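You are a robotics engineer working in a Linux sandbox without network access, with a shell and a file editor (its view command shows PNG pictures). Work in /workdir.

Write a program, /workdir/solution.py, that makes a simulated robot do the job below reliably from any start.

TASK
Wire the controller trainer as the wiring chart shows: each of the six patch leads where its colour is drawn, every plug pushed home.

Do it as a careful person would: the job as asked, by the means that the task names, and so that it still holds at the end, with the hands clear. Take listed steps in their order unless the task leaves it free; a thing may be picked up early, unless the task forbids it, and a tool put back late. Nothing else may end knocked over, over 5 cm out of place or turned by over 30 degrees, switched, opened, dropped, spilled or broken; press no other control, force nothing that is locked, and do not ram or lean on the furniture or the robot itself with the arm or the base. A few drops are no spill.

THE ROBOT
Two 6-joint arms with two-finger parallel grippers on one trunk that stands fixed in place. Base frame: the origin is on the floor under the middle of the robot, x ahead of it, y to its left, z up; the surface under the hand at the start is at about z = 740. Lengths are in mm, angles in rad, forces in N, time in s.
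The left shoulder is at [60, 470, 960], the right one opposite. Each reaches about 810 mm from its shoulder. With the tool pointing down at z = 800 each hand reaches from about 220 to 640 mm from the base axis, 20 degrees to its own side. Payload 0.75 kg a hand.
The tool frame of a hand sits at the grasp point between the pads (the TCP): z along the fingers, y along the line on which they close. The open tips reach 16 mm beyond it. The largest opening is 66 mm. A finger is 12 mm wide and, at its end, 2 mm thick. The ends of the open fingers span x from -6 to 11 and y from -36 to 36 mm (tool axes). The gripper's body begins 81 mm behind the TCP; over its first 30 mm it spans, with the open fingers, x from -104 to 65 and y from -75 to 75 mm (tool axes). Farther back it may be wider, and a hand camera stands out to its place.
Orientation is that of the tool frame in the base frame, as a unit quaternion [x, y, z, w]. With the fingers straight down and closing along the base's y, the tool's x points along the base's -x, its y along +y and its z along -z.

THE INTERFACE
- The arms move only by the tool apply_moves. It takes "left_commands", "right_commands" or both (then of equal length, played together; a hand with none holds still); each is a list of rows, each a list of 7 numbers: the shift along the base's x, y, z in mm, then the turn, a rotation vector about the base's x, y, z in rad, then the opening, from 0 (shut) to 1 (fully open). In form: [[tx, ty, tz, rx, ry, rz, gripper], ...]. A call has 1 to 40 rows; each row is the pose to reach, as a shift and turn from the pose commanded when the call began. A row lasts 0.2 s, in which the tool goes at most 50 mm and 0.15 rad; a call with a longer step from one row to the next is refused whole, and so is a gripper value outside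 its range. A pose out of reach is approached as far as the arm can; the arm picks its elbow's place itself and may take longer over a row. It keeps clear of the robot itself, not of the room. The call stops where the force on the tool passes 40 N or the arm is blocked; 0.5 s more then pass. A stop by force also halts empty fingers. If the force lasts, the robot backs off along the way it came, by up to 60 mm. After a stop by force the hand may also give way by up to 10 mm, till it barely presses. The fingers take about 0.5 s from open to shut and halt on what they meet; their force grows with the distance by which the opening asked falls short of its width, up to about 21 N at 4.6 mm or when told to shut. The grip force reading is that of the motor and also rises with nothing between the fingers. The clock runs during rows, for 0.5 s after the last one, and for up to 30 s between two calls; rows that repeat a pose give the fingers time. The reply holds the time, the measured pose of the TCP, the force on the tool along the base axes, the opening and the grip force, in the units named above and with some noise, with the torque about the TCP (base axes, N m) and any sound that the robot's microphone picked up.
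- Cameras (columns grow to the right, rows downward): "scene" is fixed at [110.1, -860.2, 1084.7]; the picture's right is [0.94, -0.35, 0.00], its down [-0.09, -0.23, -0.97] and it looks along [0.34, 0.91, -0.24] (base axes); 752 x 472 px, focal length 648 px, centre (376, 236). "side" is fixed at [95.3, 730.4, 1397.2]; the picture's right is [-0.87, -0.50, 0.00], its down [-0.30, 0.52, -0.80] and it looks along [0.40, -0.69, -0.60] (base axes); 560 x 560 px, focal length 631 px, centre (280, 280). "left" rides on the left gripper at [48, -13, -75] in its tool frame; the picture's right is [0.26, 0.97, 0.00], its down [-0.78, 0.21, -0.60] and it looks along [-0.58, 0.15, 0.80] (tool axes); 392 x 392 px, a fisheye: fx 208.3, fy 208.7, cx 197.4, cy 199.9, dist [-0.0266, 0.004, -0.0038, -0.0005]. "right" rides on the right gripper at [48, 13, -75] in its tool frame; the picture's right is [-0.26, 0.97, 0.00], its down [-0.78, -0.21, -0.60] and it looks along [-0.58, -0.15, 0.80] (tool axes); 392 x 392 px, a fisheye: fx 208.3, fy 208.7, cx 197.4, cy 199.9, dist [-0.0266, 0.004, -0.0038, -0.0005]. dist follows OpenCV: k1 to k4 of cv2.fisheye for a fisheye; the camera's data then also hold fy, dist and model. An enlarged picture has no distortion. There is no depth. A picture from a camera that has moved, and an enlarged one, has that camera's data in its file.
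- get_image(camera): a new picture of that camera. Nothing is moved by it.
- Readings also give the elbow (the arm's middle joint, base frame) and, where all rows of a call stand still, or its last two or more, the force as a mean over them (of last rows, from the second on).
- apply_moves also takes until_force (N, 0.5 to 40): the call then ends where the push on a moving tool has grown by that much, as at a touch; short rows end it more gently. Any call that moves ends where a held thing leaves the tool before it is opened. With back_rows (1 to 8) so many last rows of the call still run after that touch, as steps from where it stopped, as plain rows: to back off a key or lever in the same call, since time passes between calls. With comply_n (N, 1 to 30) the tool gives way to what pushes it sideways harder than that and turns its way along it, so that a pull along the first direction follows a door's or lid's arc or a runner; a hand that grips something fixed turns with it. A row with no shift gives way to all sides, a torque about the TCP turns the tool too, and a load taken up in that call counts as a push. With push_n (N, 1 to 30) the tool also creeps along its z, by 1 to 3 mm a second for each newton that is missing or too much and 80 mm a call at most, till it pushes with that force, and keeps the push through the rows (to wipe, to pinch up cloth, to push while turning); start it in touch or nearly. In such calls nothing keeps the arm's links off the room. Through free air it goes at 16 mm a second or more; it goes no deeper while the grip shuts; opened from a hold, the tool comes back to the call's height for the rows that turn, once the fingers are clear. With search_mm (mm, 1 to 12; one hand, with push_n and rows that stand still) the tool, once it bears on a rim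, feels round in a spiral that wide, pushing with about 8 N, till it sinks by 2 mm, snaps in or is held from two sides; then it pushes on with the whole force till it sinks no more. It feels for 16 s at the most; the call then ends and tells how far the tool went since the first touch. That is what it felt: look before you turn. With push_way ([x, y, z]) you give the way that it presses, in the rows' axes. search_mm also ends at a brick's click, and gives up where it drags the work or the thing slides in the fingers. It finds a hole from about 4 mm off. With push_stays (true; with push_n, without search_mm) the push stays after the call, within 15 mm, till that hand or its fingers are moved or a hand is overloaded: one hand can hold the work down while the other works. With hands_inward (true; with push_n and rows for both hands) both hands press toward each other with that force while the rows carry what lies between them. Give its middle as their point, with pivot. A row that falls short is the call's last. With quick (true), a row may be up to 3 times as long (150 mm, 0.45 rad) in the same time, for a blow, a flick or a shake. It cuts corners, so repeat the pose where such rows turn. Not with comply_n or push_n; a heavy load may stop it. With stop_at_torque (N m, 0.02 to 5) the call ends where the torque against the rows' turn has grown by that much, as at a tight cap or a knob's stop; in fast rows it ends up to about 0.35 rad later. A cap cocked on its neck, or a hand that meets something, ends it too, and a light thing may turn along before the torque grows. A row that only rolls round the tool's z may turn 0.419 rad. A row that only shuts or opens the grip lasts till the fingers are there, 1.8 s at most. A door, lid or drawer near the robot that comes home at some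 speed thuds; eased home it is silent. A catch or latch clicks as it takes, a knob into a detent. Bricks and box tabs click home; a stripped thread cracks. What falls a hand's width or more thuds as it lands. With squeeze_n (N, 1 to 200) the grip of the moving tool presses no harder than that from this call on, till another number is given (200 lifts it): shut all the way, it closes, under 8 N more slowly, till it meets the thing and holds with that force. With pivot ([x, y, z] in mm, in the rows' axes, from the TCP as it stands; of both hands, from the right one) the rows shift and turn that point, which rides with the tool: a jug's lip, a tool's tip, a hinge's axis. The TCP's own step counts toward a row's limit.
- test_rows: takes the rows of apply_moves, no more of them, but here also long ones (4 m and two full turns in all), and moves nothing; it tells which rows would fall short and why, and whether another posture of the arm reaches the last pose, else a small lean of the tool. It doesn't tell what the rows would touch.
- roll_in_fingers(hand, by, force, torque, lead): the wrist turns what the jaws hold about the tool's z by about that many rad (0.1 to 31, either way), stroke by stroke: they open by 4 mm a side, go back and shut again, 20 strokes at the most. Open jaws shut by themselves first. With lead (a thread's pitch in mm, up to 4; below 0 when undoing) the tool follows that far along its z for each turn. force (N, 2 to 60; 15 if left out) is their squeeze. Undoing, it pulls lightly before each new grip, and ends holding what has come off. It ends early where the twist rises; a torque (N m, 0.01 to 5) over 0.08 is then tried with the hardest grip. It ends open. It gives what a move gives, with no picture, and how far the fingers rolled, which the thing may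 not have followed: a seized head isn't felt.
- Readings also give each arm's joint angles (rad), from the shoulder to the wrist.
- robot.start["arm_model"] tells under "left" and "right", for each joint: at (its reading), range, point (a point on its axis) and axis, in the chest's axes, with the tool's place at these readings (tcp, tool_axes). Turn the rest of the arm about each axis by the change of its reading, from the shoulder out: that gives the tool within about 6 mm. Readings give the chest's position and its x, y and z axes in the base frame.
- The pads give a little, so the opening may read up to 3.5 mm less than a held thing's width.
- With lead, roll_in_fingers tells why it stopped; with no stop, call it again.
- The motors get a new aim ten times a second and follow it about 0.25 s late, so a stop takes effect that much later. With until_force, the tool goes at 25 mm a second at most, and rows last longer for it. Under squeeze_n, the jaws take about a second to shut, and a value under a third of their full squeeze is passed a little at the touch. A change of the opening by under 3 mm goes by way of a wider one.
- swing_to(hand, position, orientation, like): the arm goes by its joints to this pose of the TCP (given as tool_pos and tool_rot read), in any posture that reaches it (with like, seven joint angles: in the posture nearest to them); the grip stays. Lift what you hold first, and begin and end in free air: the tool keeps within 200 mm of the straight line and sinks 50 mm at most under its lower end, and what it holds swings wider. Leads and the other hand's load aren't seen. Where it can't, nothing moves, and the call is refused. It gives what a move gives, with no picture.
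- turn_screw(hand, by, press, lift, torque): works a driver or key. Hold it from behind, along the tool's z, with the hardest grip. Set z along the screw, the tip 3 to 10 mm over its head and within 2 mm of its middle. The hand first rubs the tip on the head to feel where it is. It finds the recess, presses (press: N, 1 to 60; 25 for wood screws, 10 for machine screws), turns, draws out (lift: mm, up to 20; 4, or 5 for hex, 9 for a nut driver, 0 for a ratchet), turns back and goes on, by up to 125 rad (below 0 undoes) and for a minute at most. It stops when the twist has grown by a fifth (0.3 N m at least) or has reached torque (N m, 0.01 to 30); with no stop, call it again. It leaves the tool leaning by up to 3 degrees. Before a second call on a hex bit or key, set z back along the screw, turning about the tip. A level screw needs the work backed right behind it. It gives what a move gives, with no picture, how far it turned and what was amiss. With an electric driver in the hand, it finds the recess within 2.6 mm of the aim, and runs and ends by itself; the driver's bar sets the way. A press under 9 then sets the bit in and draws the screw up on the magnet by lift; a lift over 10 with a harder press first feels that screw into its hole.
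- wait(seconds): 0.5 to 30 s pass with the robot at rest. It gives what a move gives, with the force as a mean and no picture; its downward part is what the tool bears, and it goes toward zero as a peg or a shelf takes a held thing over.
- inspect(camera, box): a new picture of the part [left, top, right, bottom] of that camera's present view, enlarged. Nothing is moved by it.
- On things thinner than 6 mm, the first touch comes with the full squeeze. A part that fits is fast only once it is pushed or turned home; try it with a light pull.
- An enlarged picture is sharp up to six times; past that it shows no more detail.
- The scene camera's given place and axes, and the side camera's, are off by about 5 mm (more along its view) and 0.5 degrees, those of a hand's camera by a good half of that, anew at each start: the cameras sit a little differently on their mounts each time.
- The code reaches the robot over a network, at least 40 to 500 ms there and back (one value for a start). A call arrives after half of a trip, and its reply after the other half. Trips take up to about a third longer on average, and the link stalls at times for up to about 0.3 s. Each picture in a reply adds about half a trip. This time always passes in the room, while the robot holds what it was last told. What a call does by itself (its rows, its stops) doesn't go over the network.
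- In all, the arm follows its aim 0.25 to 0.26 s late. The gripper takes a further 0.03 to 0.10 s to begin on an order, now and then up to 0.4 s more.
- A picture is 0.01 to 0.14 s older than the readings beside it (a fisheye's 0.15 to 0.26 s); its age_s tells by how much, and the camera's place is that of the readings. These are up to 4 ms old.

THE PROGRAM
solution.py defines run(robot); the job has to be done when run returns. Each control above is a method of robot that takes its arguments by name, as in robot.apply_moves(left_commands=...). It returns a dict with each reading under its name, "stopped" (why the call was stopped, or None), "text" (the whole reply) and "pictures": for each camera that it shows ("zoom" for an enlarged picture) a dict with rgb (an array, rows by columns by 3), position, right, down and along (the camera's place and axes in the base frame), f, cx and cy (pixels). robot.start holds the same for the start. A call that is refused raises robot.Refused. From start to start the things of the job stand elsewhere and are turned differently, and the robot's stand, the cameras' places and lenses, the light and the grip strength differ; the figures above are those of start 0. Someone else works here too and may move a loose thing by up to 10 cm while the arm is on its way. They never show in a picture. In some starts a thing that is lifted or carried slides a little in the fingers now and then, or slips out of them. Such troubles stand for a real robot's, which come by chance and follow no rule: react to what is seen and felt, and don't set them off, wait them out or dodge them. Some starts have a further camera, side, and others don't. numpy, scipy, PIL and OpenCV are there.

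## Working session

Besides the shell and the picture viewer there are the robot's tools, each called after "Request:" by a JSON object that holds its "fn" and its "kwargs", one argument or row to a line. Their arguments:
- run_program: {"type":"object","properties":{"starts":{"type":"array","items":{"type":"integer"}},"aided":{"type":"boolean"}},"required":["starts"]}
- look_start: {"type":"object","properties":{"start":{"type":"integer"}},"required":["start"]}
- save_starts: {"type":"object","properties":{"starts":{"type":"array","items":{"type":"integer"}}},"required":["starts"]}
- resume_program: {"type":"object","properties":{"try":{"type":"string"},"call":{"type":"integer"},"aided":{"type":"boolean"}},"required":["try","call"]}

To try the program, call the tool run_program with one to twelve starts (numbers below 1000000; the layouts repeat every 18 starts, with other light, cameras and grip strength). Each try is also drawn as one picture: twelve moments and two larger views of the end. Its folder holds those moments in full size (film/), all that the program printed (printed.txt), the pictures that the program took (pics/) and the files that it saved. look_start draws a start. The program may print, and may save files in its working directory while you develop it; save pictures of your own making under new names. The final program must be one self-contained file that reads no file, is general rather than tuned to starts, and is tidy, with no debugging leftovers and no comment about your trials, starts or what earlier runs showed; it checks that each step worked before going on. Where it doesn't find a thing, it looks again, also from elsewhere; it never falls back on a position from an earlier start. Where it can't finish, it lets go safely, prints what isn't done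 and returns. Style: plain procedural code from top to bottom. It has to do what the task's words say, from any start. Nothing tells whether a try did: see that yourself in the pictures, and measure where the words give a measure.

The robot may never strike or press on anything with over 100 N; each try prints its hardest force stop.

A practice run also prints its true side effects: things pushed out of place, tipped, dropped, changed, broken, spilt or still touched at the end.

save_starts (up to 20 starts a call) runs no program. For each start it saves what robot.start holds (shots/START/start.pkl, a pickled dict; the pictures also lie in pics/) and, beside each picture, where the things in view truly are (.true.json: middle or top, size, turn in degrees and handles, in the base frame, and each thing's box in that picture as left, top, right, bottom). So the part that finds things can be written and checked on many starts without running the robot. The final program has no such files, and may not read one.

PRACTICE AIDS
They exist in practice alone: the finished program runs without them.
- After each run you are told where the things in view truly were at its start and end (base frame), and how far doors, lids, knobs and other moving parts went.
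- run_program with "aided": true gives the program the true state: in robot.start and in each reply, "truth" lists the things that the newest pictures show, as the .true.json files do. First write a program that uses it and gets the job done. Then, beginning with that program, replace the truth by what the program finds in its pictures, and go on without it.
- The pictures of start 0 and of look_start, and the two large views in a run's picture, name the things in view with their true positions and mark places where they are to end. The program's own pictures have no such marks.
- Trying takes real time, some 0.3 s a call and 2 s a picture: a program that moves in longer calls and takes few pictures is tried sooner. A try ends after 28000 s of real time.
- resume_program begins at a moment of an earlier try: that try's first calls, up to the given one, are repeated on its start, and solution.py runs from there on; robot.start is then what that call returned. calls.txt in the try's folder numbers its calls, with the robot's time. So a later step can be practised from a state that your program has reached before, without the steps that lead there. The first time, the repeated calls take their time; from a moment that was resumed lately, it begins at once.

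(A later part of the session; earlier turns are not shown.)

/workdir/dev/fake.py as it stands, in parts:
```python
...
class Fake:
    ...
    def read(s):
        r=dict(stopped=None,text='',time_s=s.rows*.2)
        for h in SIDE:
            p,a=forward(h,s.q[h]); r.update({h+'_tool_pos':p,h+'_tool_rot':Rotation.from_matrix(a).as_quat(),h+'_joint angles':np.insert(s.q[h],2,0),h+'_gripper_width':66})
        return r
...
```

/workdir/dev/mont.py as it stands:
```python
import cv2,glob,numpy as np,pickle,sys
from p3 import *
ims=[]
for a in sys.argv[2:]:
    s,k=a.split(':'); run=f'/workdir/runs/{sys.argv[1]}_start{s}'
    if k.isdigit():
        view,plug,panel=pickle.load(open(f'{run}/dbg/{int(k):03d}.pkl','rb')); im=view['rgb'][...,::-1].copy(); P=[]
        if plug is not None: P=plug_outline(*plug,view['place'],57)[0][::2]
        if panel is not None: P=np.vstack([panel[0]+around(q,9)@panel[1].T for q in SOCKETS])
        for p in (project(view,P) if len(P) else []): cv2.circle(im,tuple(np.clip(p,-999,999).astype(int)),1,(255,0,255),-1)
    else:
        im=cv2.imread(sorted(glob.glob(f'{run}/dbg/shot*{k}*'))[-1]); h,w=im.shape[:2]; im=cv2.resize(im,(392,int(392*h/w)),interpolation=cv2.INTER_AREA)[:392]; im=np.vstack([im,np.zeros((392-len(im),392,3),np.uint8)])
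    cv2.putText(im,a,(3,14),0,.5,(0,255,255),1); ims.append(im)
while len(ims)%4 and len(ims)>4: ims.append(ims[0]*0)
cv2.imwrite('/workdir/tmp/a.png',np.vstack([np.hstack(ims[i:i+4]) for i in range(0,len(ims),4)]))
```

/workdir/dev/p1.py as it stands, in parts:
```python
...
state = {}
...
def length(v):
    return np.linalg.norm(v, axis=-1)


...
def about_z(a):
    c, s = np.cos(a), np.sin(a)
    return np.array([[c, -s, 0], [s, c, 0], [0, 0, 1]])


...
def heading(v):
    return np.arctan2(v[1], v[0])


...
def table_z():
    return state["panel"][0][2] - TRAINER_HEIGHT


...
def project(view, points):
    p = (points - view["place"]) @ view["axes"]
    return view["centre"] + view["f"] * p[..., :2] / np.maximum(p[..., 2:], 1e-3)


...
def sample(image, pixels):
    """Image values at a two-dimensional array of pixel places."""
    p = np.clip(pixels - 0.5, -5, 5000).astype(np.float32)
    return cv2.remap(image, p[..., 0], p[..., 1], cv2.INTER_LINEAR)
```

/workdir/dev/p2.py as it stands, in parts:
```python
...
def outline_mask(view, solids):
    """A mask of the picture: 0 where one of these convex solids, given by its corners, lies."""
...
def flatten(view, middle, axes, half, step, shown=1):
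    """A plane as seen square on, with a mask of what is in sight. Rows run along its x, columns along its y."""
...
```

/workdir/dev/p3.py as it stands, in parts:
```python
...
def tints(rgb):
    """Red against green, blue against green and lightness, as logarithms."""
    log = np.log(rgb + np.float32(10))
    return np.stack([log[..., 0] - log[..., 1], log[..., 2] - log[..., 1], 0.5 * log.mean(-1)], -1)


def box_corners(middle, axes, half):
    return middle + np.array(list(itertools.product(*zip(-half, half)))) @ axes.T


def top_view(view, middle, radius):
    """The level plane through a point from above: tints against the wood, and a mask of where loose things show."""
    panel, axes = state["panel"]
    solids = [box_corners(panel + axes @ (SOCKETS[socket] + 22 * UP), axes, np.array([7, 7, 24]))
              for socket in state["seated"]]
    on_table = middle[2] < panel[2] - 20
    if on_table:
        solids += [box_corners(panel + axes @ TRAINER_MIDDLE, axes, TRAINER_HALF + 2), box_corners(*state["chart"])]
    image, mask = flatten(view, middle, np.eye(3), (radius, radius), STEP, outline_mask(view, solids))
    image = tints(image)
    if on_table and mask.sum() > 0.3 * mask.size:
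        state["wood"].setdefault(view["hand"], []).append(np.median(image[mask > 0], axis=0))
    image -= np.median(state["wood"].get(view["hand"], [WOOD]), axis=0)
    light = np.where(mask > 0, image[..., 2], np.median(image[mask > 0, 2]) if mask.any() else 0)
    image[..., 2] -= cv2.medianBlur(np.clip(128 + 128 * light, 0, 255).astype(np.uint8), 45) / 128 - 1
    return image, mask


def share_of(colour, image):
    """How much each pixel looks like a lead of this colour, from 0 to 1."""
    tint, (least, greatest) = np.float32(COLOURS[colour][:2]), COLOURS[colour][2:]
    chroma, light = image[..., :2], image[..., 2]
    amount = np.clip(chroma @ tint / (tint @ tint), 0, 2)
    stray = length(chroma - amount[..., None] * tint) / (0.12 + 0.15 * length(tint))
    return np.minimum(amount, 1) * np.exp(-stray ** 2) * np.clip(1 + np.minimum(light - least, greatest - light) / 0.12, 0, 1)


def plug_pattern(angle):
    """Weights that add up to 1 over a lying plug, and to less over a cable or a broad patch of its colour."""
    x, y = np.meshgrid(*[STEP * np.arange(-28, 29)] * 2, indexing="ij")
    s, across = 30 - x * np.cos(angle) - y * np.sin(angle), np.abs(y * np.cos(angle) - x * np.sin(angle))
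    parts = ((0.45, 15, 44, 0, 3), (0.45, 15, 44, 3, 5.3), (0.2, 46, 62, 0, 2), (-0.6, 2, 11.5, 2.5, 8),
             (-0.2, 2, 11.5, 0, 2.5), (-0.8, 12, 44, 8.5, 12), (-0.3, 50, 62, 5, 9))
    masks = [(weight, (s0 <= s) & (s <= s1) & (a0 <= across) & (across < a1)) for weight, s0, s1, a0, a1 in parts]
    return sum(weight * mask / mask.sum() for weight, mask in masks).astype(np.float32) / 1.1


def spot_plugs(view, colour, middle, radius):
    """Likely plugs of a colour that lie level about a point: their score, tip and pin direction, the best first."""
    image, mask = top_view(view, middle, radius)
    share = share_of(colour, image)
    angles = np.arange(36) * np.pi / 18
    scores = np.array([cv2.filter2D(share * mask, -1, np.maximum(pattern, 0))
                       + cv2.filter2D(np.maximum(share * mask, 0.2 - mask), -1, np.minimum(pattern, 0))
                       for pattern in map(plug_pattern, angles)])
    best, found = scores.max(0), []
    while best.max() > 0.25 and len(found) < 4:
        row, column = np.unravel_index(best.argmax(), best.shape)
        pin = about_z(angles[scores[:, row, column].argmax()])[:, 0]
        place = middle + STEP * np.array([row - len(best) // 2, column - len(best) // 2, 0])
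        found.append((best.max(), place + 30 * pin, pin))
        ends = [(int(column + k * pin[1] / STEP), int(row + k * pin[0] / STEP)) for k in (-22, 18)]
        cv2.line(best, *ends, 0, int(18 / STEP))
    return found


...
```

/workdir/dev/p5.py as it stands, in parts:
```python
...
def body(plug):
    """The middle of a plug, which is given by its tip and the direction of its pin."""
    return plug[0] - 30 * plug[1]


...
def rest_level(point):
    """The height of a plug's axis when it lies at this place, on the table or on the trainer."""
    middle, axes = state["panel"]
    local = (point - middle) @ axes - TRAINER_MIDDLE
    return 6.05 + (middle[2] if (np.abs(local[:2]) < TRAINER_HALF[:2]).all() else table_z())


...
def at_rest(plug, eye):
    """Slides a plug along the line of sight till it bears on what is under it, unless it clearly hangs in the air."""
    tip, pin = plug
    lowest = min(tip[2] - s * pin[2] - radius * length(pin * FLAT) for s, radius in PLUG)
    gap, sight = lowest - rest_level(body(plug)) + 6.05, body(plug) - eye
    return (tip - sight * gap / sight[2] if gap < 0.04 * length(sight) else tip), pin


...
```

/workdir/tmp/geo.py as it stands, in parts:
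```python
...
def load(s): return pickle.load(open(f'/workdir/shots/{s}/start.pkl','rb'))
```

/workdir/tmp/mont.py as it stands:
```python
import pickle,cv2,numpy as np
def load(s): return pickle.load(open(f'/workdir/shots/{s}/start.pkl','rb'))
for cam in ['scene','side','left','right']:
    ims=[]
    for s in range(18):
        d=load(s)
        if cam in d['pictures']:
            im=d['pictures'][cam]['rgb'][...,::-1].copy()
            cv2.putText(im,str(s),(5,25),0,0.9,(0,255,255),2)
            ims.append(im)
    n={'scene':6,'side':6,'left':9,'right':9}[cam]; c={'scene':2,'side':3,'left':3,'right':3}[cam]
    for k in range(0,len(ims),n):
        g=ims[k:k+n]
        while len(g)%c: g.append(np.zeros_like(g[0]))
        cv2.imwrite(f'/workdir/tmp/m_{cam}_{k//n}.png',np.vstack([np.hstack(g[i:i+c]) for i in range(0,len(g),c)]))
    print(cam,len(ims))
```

View /workdir/tmp/b.png

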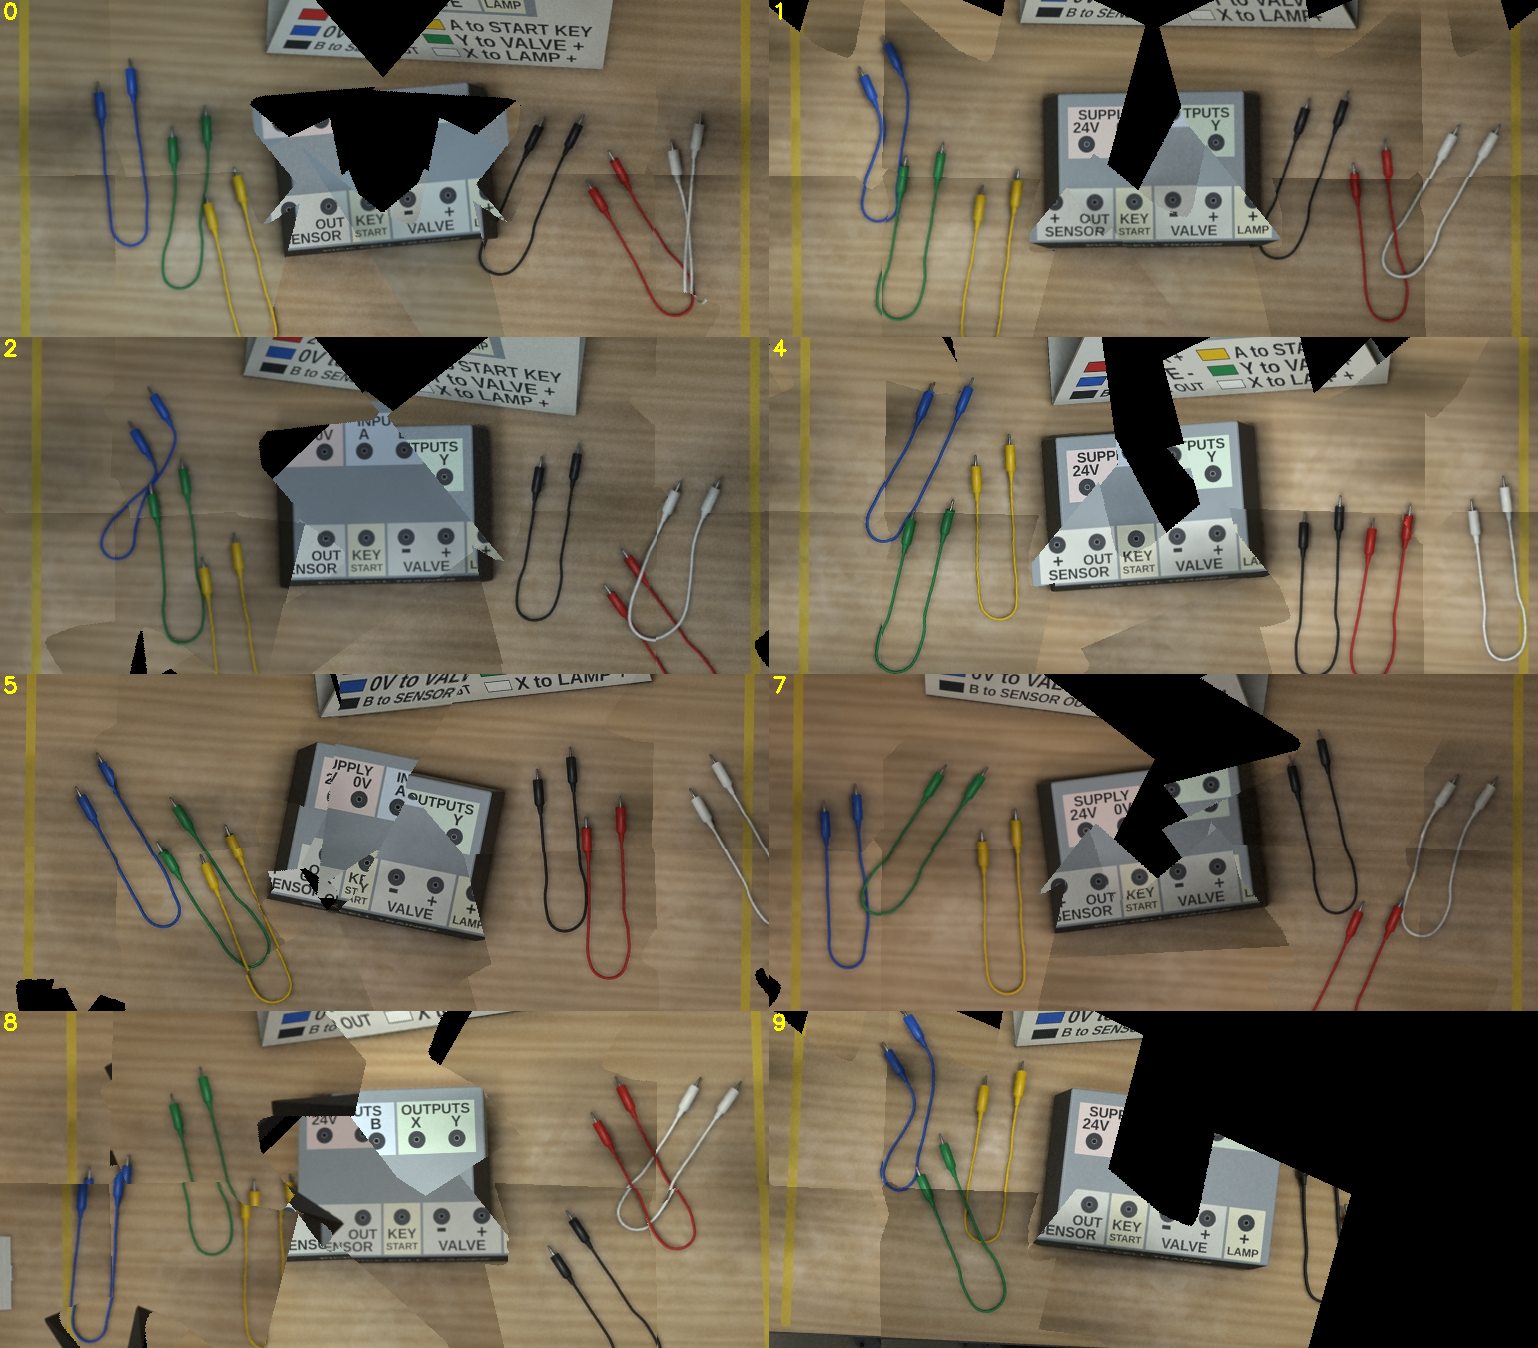

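View /workdir/tmp/a.png

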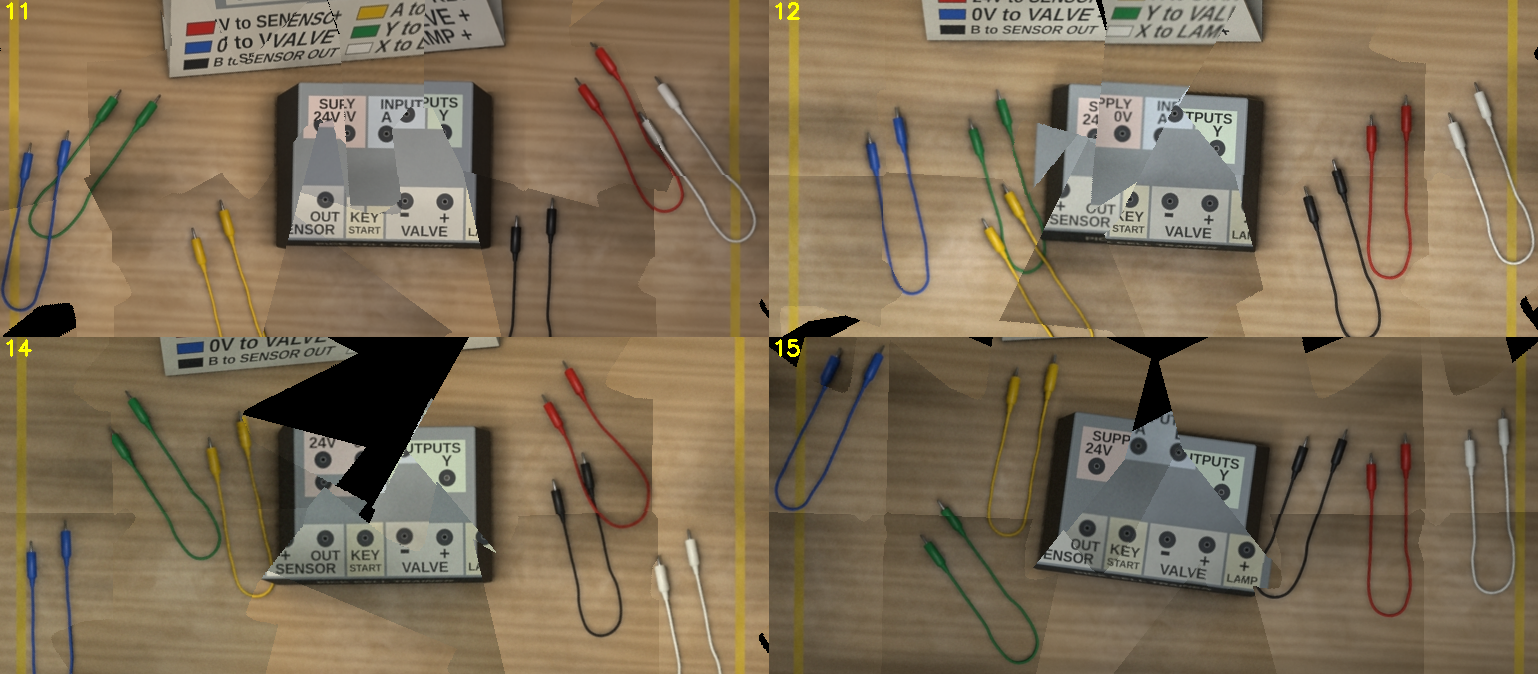

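```bash
cd /workdir/dev; python brief.py 015_start14 | cut -c1-200 | head -50; python brief.py 015_start11 | cut -c1-200 | head -48
```

```text
== 015_start14
 59 +173s surveyed: 
 97 +64s yellow 0 1: c c P2(c1.4 s-82 l) c c G11.0 SNAP
 133 +64s yellow 1 2: c17 P8(c3.1 s0 l) c18 c21 G11.5 SNAP
 170 +85s black 0 3: c c P3(c1.3 s-23 r) c c G12.0 SNAP
 204 +51s black 1 4: x36 c14 P7(c1.8 s0 r) c17 c18 DOWN[3.9,1.0,2.4] G11.0 SNAP
 226 +39s blue 0 4: c c P1(c0.7 s117 l) Ml90>345,142@60 c c G11.0
 265 +64s blue 1 5: c x53 c P1(c0.5 s-7 l) c c G11.0 SNAP
 319 +107s blue 2 5: c P9(c3.2 s0 r) c c G11.0 !281the_arm_was_blocked;_t miss-17.5 miss-25.3 Mr65>286,66@80
 380 +116s blue 3 5: c P9(c1.9 s0 r) c JP c G11.0 miss-12.4 miss-16.9 Mr50>287,-54@80
 412 +63s blue 4 5: x103 nonefound
 443 +60s blue 5 5: x104 nonefound
 475 +64s blue 6 5: x105 nonefound
 496 +33s white 0 5: c c P4(c0.4 s94 r) Mr90>390,-302@0 c c G11.0
 536 +61s white 1 6: c x111..x113 c P4(c0.2 s-40 r) c JP c G11.0 JP SNAP
 552 +25s white 2 6: c P11(c3.1 s0 r) c c DOWN[3.9,1.9,5.6]
 570 +24s white 3 6: c P11(c2.5 s0 r) c c !565the_force_on_the_tool_ DOWN[4.0,0.6,11.5]
 587 +24s white 4 6: c P11(c2.7 s0 r) c c DOWN[3.4,2.2,7.3]
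 605 +24s white 5 6: c P11(c2.7 s0 r) c c !600the_force_on_the_tool_ DOWN[4.6,2.3,9.1]
 623 +26s white 6 6: c P11(c2.7 s0 r) c c DOWN[3.4,1.5,6.9]
 673 +100s red 0 6: c P0(c6.1 s0 r) JP Mr115>286,66@-100 c c G11.0
 738 +114s red 1 6: c12 x144 c12 P0(c0.6 s-35 l) c12 c13 G11.0 miss-11.5 miss-11.2 Ml49>345,117@-100
 777 +70s red 2 7: c15 c12 P0(c0.3 s-40 l) c15 c16 G12.0 SNAP
 784 +12s red 3 7: c30 P6(cinf s0 N) M-
 790 +5s red 4 7: c31 P6(cinf s0 N) M-
 796 +5s red 5 7: c30 P6(cinf s0 N) M-
 802 +5s red 6 7: c30 P6(cinf s0 N) M-
 826 +43s green 0 7: c c P5(cinf s166 N) Ml90>287,-54@80 c c G11.0
 876 +109s green 1 7: c P5(cinf s0 N) Mr90>470,-352@-20 c c G11.2
 928 +90s green 2 8: c x188 c c P5(c0.2 s-28 r) c c G11.0 SNAP
 939 +25s green 3 8: c P10(cinf s0 N) M-
 958 +36s green 4 8: c P10(c3.5 s0 r) c c G22.5 lost22.5
 1013 +101s green 5 8: c P10(c2.2 s0 r) c c G11.0 miss-12.4 miss-5.1 Mr56>289,-254@100
 1074 +110s green 6 8: c JP P10(c0.3 s0 r) c JP c G11.2 JP miss-11. miss-9.2 Mr50>288,-174@80
   JP
== 015_start11
 61 +192s surveyed: 
 118 +93s yellow 0 0: c c P2(c1.2 s-21 l) c c G10.8 miss-11. !95the_arm_was_blocked;_t miss-6.1 Ml48>353,-91@-40
 179 +128s yellow 1 0: c c P2(c2.8 s-8 r) c c G10.8 miss-9.6 miss-1.1 Mr52>352,-171@-60
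 214 +51s yellow 2 1: c c P2(c0.3 s-8 r) c c G10.8 SNAP
 234 +36s yellow 3 1: c P8(cinf s0 N) Mr90>354,-11@80 c c G11.4
 288 +104s yellow 4 1: c P8(c1.5 s0 r) c c G11.1 miss-4.5 miss-12.7 Mr49>353,-91@60 JP
 340 +106s yellow 5 1: c P8(c1.9 s0 r) c c G10.8 miss-5.1 miss-6.4 Mr52>415,94@20
 376 +78s yellow 6 2: c P8(c2.5 s0 r) c c G11.4 SNAP
 415 +67s black 0 3: c x106..x108 c P3(c0.4 s-26 r) c c G10.8 SNAP
 436 +37s black 1 3: c P7(cinf s0 N) Mr115>353,-91@-80 c x122 G10.8
 488 +92s black 2 4: c P7(c2.0 s0 l) c c G11.1 miss-9.6 SNAP
 509 +40s blue 0 4: c c P1(c2.3 s111 l) Ml90>415,94@20 c c G11.1
 565 +86s blue 1 5: c c P1(c1.2 s-31 l) c c G10.8 miss-10. SNAP
 600 +67s blue 2 6: c14 P9(c2.8 s0 r) c13 c13 DOWN[0.9,5.6,3.4] G11.1 SNAP
 626 +40s white 0 6: c x178..x180 c P4(c0.2 s53 r) Mr90>531,-352@-20 c c DOWN[1.5,-1.4,4.3] G10.8
 662 +60s white 1 7: c x185 c P4(c1.1 s-33 r) c c G10.8 SNAP
 699 +55s white 2 8: x197 c P11(c2.4 s0 r) c c G10.8 SNAP
 722 +44s red 0 8: c c P0(c3.8 s143 r) Mr65>374,69@40 c x212 G11.1
 740 +39s red 1 8: c c38 P0(c7.4 s-44 r) Mr90>354,-11@-80 x215
 755 +34s red 2 8: c c42 P0(c6.1 s-43 r) Mr90>354,-11@-80 x218
 770 +34s red 3 8: c c42 P0(c6.1 s-42 r) Mr90>354,-11@-80 x221
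 785 +34s red 4 8: c c42 P0(c6.1 s-42 r) Mr90>354,-11@-80 x224
 800 +33s red 5 8: c c42 P0(c6.1 s-43 r) Mr90>354,-11@-80 x227
 815 +34s red 6 8: c c42 P0(c6.1 s-43 r) Mr90>354,-11@-80 x230
 837 +44s green 0 8: c c P5(cinf s70 N) Ml65>353,-131@-60 c c G10.8
 863 +56s green 1 8: c c P5(c0.4 s84 r) Ml115>353,-51@80 c c G10.8
 898 +62s green 2 9: c c P5(c1.7 s-20 r) c c G10.8 SNAP
 921 +46s green 3 9: c25 P10(cinf s0 N) Mr90>352,-251@100 c24 c26 G10.8
 955 +50s green 4 10: c P10(c0.9 s0 r) c c G11.1 SNAP
```

```bash
cd /workdir/dev; python mont.py 015 14:scene_blue1 14:scene_white1 14:scene_red2 14:scene_green2 11:scene_white2 11:scene_red0 11:scene_green2 11:scene_green4 15:scene_yellow0 15:scene_black0 15:scene_red1 15:scene_end; ls ../runs/015_start1{1,4,5}/dbg | grep shot | grep -c side
```

```text
113
```

View /workdir/tmp/a.png

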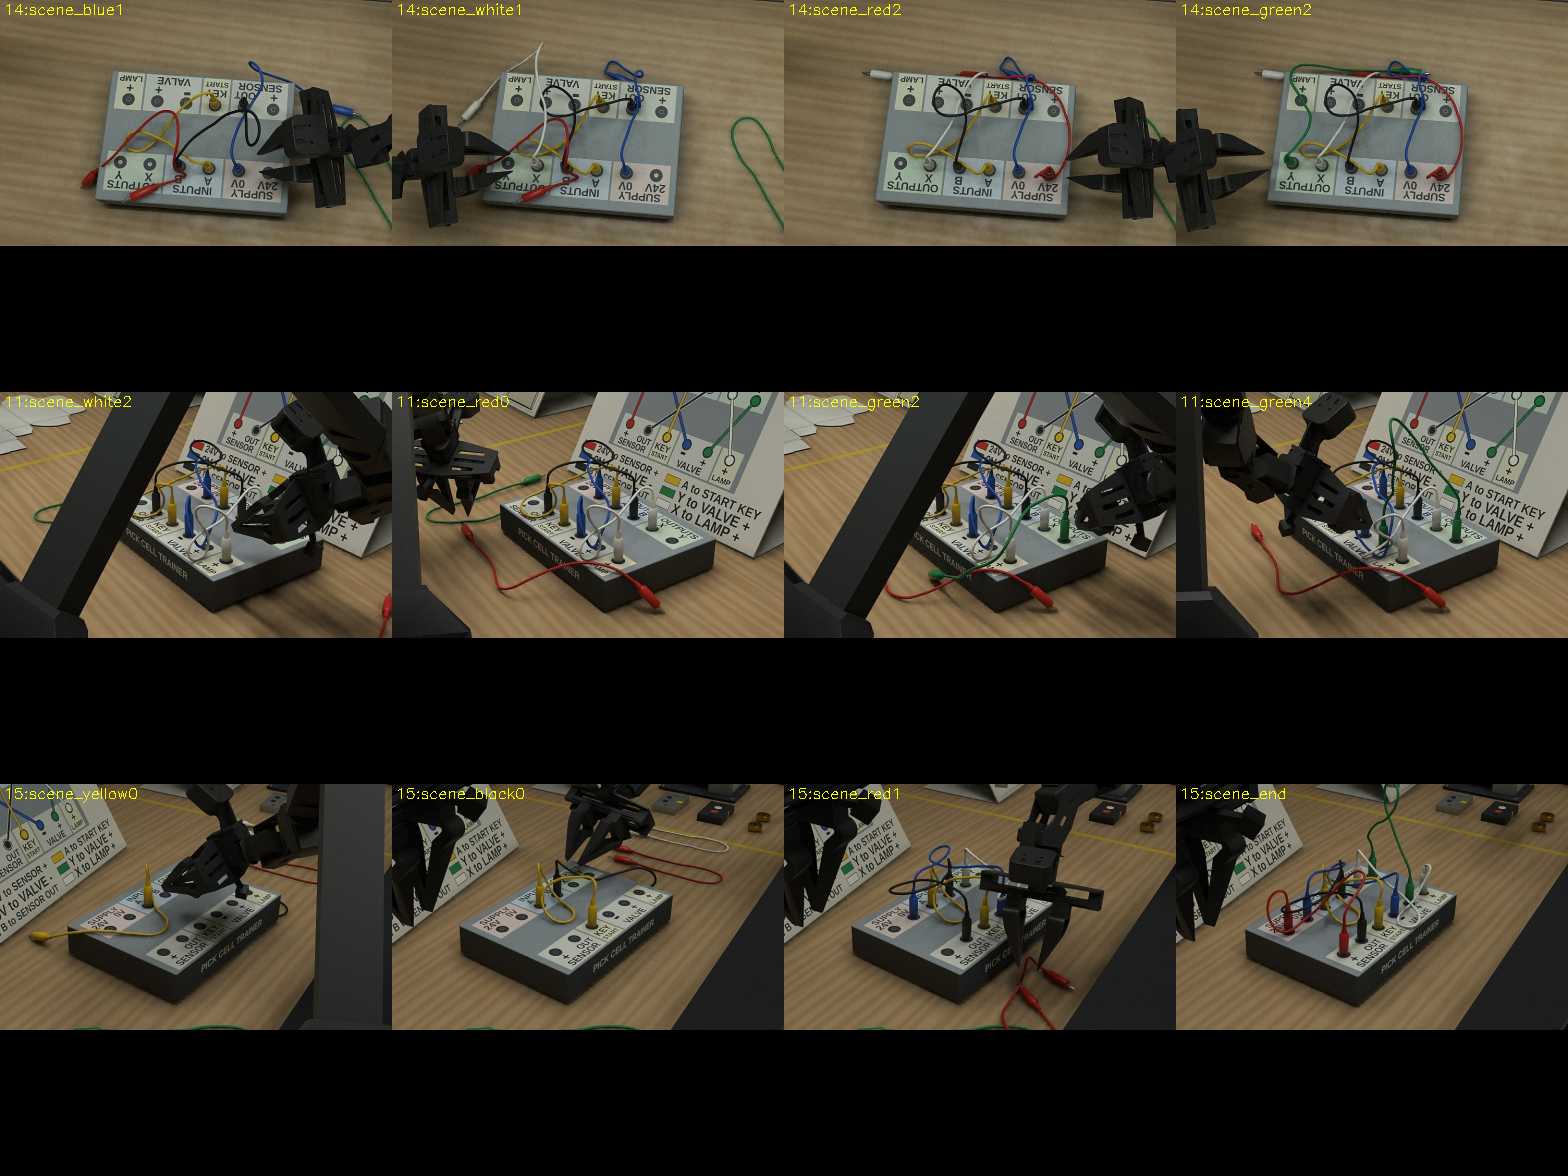

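```bash
cd /workdir/dev; cat > m2.py <<'E'
import pickle,numpy as np,glob,sys,re
for f in sorted(glob.glob(f'/workdir/runs/0*/calls.pkl')):
    try: d=pickle.load(open(f,'rb')); log=d[1] if isinstance(d,tuple) else d
    except Exception as e: print(f,e); continue
    out=[]
    for i,e in enumerate(log):
        name,kw,r=e[:3]
        if 'push_n' in kw:
            h='left' if 'left_commands' in kw else 'right'
            out.append(f"{kw['push_n']}/{kw.get('search_mm','-')}:{r[h+'_ft_force'][2]:.0f}{'S' if 'snap' in r['text'] else ''}"+('!' if 'force on' in r['text'].split('\n')[0]+str(r['stopped']) else ''))
    if out: print(f.split('/')[-2],' '.join(out[:16]))
d=pickle.load(open('/workdir/runs/015_start15/calls.pkl','rb'))[1]
for i in (87,155): print({k:v for k,v in d[i][2].items() if k in('heard','stopped')}); print(d[i][2]['text'][:60], [l for l in d[i][2]['text'].split('\n') if l.startswith(('the','hear','stop'))])
E
python m2.py | cut -c1-220
```

```text
013_start0 12/4:13 12/4:8 12/4:10 12/4:4 12/4:4
013_start2 12/4:-0 12/4:4 12/4:-0 12/4:14 12/4:8 12/4:10 12/4:3 12/4:8
013_start4 12/4:10 12/4:2S
013_start7 12/4:8 12/4:9 12/4:9 12/4:3 12/4:12
014_start4 12/4:2S 12/4:2S
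015_start0 12/4:1 12/4:1 12/4:8 12/4:11 12/4:0 12/4:9 12/4:2 12/4:9 12/4:12 12/4:10 12/4:13 12/4:9 12/4:8 12/4:-0 12/4:2 12/4:10
015_start1 12/4:2 12/4:11 12/4:4S 12/4:10 12/4:5 12/4:0S 12/4:2S 12/4:1 12/4:2 12/4:-0 12/4:6 12/4:1 12/4:4 12/4:1 12/4:5S 12/4:2S
015_start11 12/4:2 12/4:1 12/4:3 12/4:14 12/4:0S 12/4:9 12/4:3 12/4:10 12/4:8 12/4:2S 12/4:3S 12/4:1 12/4:2S 12/4:-1 12/4:0S 12/4:2S
015_start14 12/4:4S 12/4:6S 12/4:10S 12/4:-0S 12/4:5S 12/4:4 12/4:9 12/4:2 12/4:4 12/4:3S 12/4:3 12/4:-1 12/4:3S 12/4:2S 12/4:2 12/4:9
015_start15 12/4:3S 12/4:2S 12/4:3 12/4:1S 12/4:3S 12/4:2S 12/4:1 12/4:2S 12/4:3 12/4:-2S 12/4:2S 12/4:5 12/4:10 12/4:0S 12/4:1S 12/4:3S
015_start2 12/4:2 12/4:4 12/4:4 12/4:11 12/4:3S 12/4:2S 12/4:-3 12/4:0 12/4:0 12/4:4 12/4:9 12/4:0 12/4:6 12/4:2 12/4:7 12/4:9
015_start4 12/4:2 12/4:3S 12/4:2S 12/4:0 12/4:2 12/4:4 12/4:2 12/4:0 12/4:3 12/4:11 12/4:2 12/4:7 12/4:-0 12/4:10 12/4:2 12/4:2
015_start7 12/4:3 12/4:5 12/4:8 12/4:6 12/4:4S 12/4:-2 12/4:0 12/4:3 12/4:4 12/4:5 12/4:1 12/4:9 12/4:1 12/4:11 12/4:-0 12/4:2
{'stopped': 'stopped in row 3 (left hand): it sank and bears again, or is held from two sides; the commanded pose is now the measured one', 'heard': 'snap'}
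time_s: 254.8
left_tool_pos: [450.6, 28.2, 819.4]
left_tool_ ['the left tool went since the first touch: [0.8, -0.3, -6.1]', 'heard: snap', 'stopped in row 3 (left hand): it sank and bears again, or is held from two sides; the commanded pose is now the measured one']
{'stopped': 'stopped in row 3 (right hand): it sank and bears again, or is held from two sides; the commanded pose is now the measured one'}
time_s: 392.4
left_tool_pos: [329.4, 454.8, 1035.2]
left_too ['the right tool went since the first touch: [0.2, 1.4, -6.7]', 'stopped in row 3 (right hand): it sank and bears again, or is held from two sides; the commanded pose is now the measured one']
```

```bash
cd /workdir/dev; cat > cases.py <<'E'
import pickle,glob,re,os,numpy as np
import p1
def cases(run,kind):
    """yields (start,k,call,text,view,plug,panel,truth) with p1.state set to the snapshot before"""
    for d in sorted(glob.glob(f'/workdir/runs/{run}')):
        if not os.path.exists(d+'/log.txt'): continue
        log=pickle.load(open(d+'/calls.pkl','rb'))[1] if os.path.exists(d+'/calls.pkl') else []
        snaps=sorted(int(f.split('state_')[1][:-4]) for f in glob.glob(d+'/state_*.pkl')); cur=None
        for l in open(d+'/log.txt'):
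            m=re.match(r'\[(\d+) (\d+)s #(\d+)\] (\w+)(.*)',l)
            if not m or m.group(4)!=kind: continue
            n,k=int(m.group(1)),int(m.group(3)); s=max([x for x in snaps if x<=n],default=snaps[0])
            if s!=cur: p1.state.update(pickle.load(open(f'{d}/state_{s}.pkl','rb'))); p1.state['note']=[]; cur=s
            view,plug,panel=pickle.load(open(f'{d}/dbg/{k:03d}.pkl','rb'))
            truth=log[n-1][2].get('truth',[]) if log else []
            yield int(d.split('_start')[1]),k,n,m.group(5),view,plug,panel,truth
E
cat > m3.py <<'E'
from p6 import *
from cases import cases
import collections
rows=[]
for s,k,n,text,view,plug,panel,truth in cases('015_*','confirm'):
    c=text.split()[0]; share=float(text.split()[1]); T=[t for t in truth if t['name']==c+' plug']
    t=min(T,key=lambda t:length(np.array(t['centre'])-body(plug))) if T else None
    rows.append((s,k,c,share,length(body(plug)-view['place']),None if t is None else np.array(t['centre'])-body(plug),None if t is None else t['centre'][2],t))
pickle.dump(rows,open('/workdir/tmp/rows.pkl','wb'))
print(len(rows),sum(r[3]>.55 for r in rows))
print(rows[0][-1])
seen=set()
for r in rows:
    if r[6] is not None and r[6]>757 and length(r[5])<60:
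        key=(r[0],r[2],r[6]//3,)
        if key in seen: continue
        seen.add(key); print(r[0],r[1],r[2],r[3],round(r[4]),r[5].round(),r[6],r[7].get('size'))
E
python m3.py
```

```text
Traceback (most recent call last):
  File "/workdir/dev/m3.py", line 9, in <module>
    pickle.dump(rows,open('/workdir/tmp/rows.pkl','wb'))
    ^^^^^^
NameError: name 'pickle' is not defined. Did you mean: 'pick'? Or did you forget to import 'pickle'?
```

```bash
cd /workdir/dev; sed -i 's/^import collections/import pickle/' m3.py; python m3.py | cut -c1-200
```

```text
1292 948
{'name': 'yellow plug', 'centre': [460.0, 196.0, 746.0], 'size': [12.0, 12.0, 57.0], 'yaw': -76.0, 'tilt': 90, 'foot_top_z': [740.0, 752.0]}
0 23 yellow 0.0 311 [  8. -29.  12.] 808.0 [12.0, 12.0, 57.0]
0 46 yellow 0.81 246 [-4.  1. -3.] 801.0 [12.0, 12.0, 57.0]
0 117 black 0.44 296 [-13.   5.   2.] 808.0 [12.0, 12.0, 57.0]
0 529 red 0.47 259 [-20.  36. -37.] 758.0 [12.0, 12.0, 57.0]
11 214 red 0.86 323 [-2. -7.  5.] 761.0 [12.0, 12.0, 57.0]
14 140 red 1.0 256 [ 6. -0. -0.] 796.0 [12.0, 12.0, 57.0]
15 212 green 0.83 322 [ 4.  9. 14.] 758.0 [12.0, 12.0, 57.0]
4 287 blue 0.23 344 [ 19. -26.  49.] 796.0 [12.0, 12.0, 57.0]
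```

```bash
cd /workdir/dev; cp -r /workdir/dev /workdir/tmp/dev_015; python - <<'E'
import re
s=open('p3.py').read()
old=s[s.index('def top_view'):s.index('def share_of')]
new='''def top_view(view, middle, radius):
    """The level plane through a point from above: tints against the wood, and masks of what shows of it.

    The first mask takes in the trainer's walls, before which a plug may lean; the second leaves them out.
    """
    panel, axes = state["panel"]
    solids = [box_corners(panel + axes @ (SOCKETS[socket] + 22 * UP), axes, np.array([7, 7, 24]))
              for socket in state["seated"]]
    on_table = middle[2] < panel[2] - 20
    trainer = box_corners(panel + axes @ TRAINER_MIDDLE, axes, TRAINER_HALF + 1) if on_table else solids[:0]
    if on_table:
        solids += [trainer[1::2], box_corners(*state["chart"])]
    image, mask = flatten(view, middle, np.eye(3), (radius, radius), STEP, outline_mask(view, solids))
    plane = flatten(view, middle, np.eye(3), (radius, radius), STEP, outline_mask(view, solids + [trainer]))[1] if on_table else mask
    image = tints(image)
    if on_table and plane.mean() > 0.3:
        state["wood"].setdefault(view["hand"], []).append(np.median(image[plane > 0], axis=0))
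    image -= np.median(state["wood"].get(view["hand"], [WOOD]), axis=0)
    light = np.where(plane > 0, image[..., 2], np.median(image[plane > 0, 2]) if plane.any() else 0)
    image[..., 2] -= cv2.medianBlur(np.clip(128 + 128 * light, 0, 255).astype(np.uint8), 45) / 128 - 1
    return image, mask, plane


'''
s=s.replace(old,new)
s=s.replace('''    image, mask = top_view(view, middle, radius)
    share = share_of(colour, image)
''','''    image, mask, plane = top_view(view, middle, radius)
    share, mask = share_of(colour, image), plane if colour == "black" else mask
''')
s=s.replace('''def plug_pattern(angle):''','''def note_cables(view, middle, radius):
    """Brings the list of spots on the table where a lead shows up to date, for the part that is in this picture."""
    middle = middle * FLAT + UP * (table_z() + 3)
    image, _, plane = top_view(view, middle, radius)
    shares = np.array([share_of(colour, image) for colour in COLOURS])
    marked = ((shares.max(0) > 0.5) * plane).astype(np.uint8)
    broad = cv2.dilate(cv2.erode(marked, np.ones((9, 9))), np.ones((13, 13)))
    cells = np.argwhere((marked > broad) & (cv2.blur(marked.astype(np.float32), (3, 3)) > 0.4))
    old = state["cables"]
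    hidden = sample(plane, (old[None, :, 1::-1] - middle[1::-1]) / STEP + len(plane) / 2)[0] < 0.5
    new = np.c_[middle[:2] + STEP * (cells - len(plane) // 2), shares.argmax(0)[tuple(cells.T)]]
    state["cables"] = np.vstack([old[hidden], new])


def plug_pattern(angle):''')
open('p3.py','w').write(s)
E
cat > m4.py <<'E'
from p6 import *
from cases import cases
ims=[];seen=set()
COL=[(0,0,255),(255,0,0),(0,255,255),(255,0,255),(255,255,255),(0,255,0)]
for s,k,n,text,view,plug,panel,truth in cases('015_*','confirm'):
    c=text.split()[0]; share=float(text.split()[1])
    if share<.55 or length(body(plug)-view['place'])<200 or rest_level(body(plug))>770: continue
    key=(s,c,*(body(plug)[:2]//25))
    if key in seen: continue
    seen.add(key); plug=at_rest(plug,view['place'])
    state['cables']=np.zeros((1,3)); note_cables(view,body(plug),50); P=state['cables'][1:]
    d=(np.c_[P[:,:2],0*P[:,0]]-plug[0]*FLAT)@about_z(heading(plug[1])); own=P[:,2]==list(COLOURS).index(c)
    z=(d[:,0]<-24)&(d[:,0]>-50)&(abs(d[:,1])<16)&(abs(d[:,1])>np.where(own,12,6))
    if z.sum()<1: continue
    im=cv2.resize(view['rgb'][...,::-1],(196,196),interpolation=cv2.INTER_AREA)
    for p,zz in zip(P,z):
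        if zz: cv2.circle(im,tuple((project(view,np.r_[p[:2],table_z()+3])/2).astype(int)),0,COL[int(p[2])],-1)
    cv2.putText(im,f'{s}:{k} {(z&(d[:,1]>0)).sum()} {(z&(d[:,1]<0)).sum()}',(3,14),0,.45,(0,255,255),1); ims.append(im)
print(len(seen),len(ims)); ims=ims[:56]
while len(ims)%8: ims.append(ims[0]*0)
cv2.imwrite('/workdir/tmp/a.png',np.vstack([np.hstack(ims[i:i+8]) for i in range(0,len(ims),8)]))
E
python m4.py
```

```text
337 96
```

View /workdir/tmp/a.png

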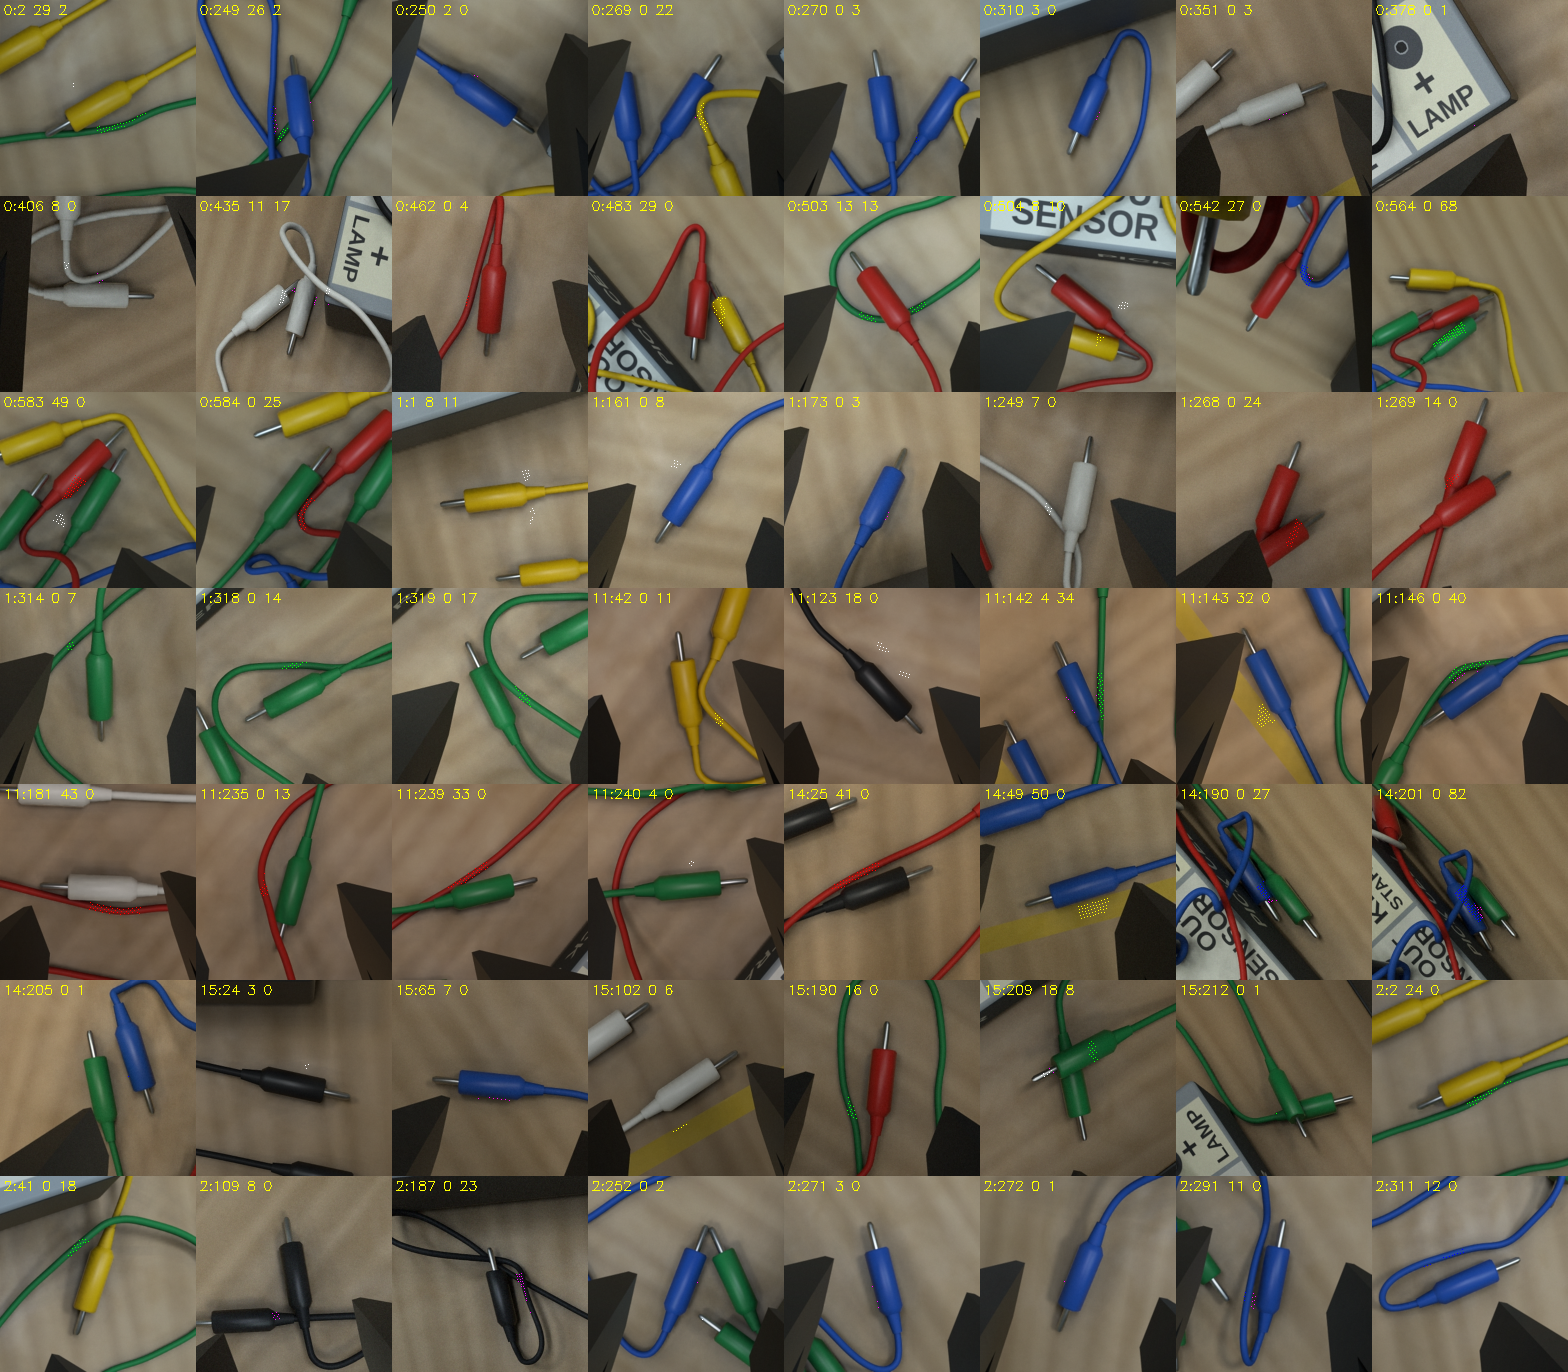

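```bash
cd /workdir/dev; python - <<'E'
s=open('p3.py').read()
old=s[s.index('    marked = ((shares.max(0) > 0.5)'):s.index('    old = state["cables"]')]
s=s.replace(old,'''    marked = (shares.max(0) > 0.75) * plane
    cells = np.argwhere(marked * cv2.blur(marked, (3, 3)) > 0.4)
''')
open('p3.py','w').write(s)
E
sed -i 's/if z.sum()<1: continue/if z.sum()<2: continue/' m4.py; python m4.py
```

```text
337 66
```

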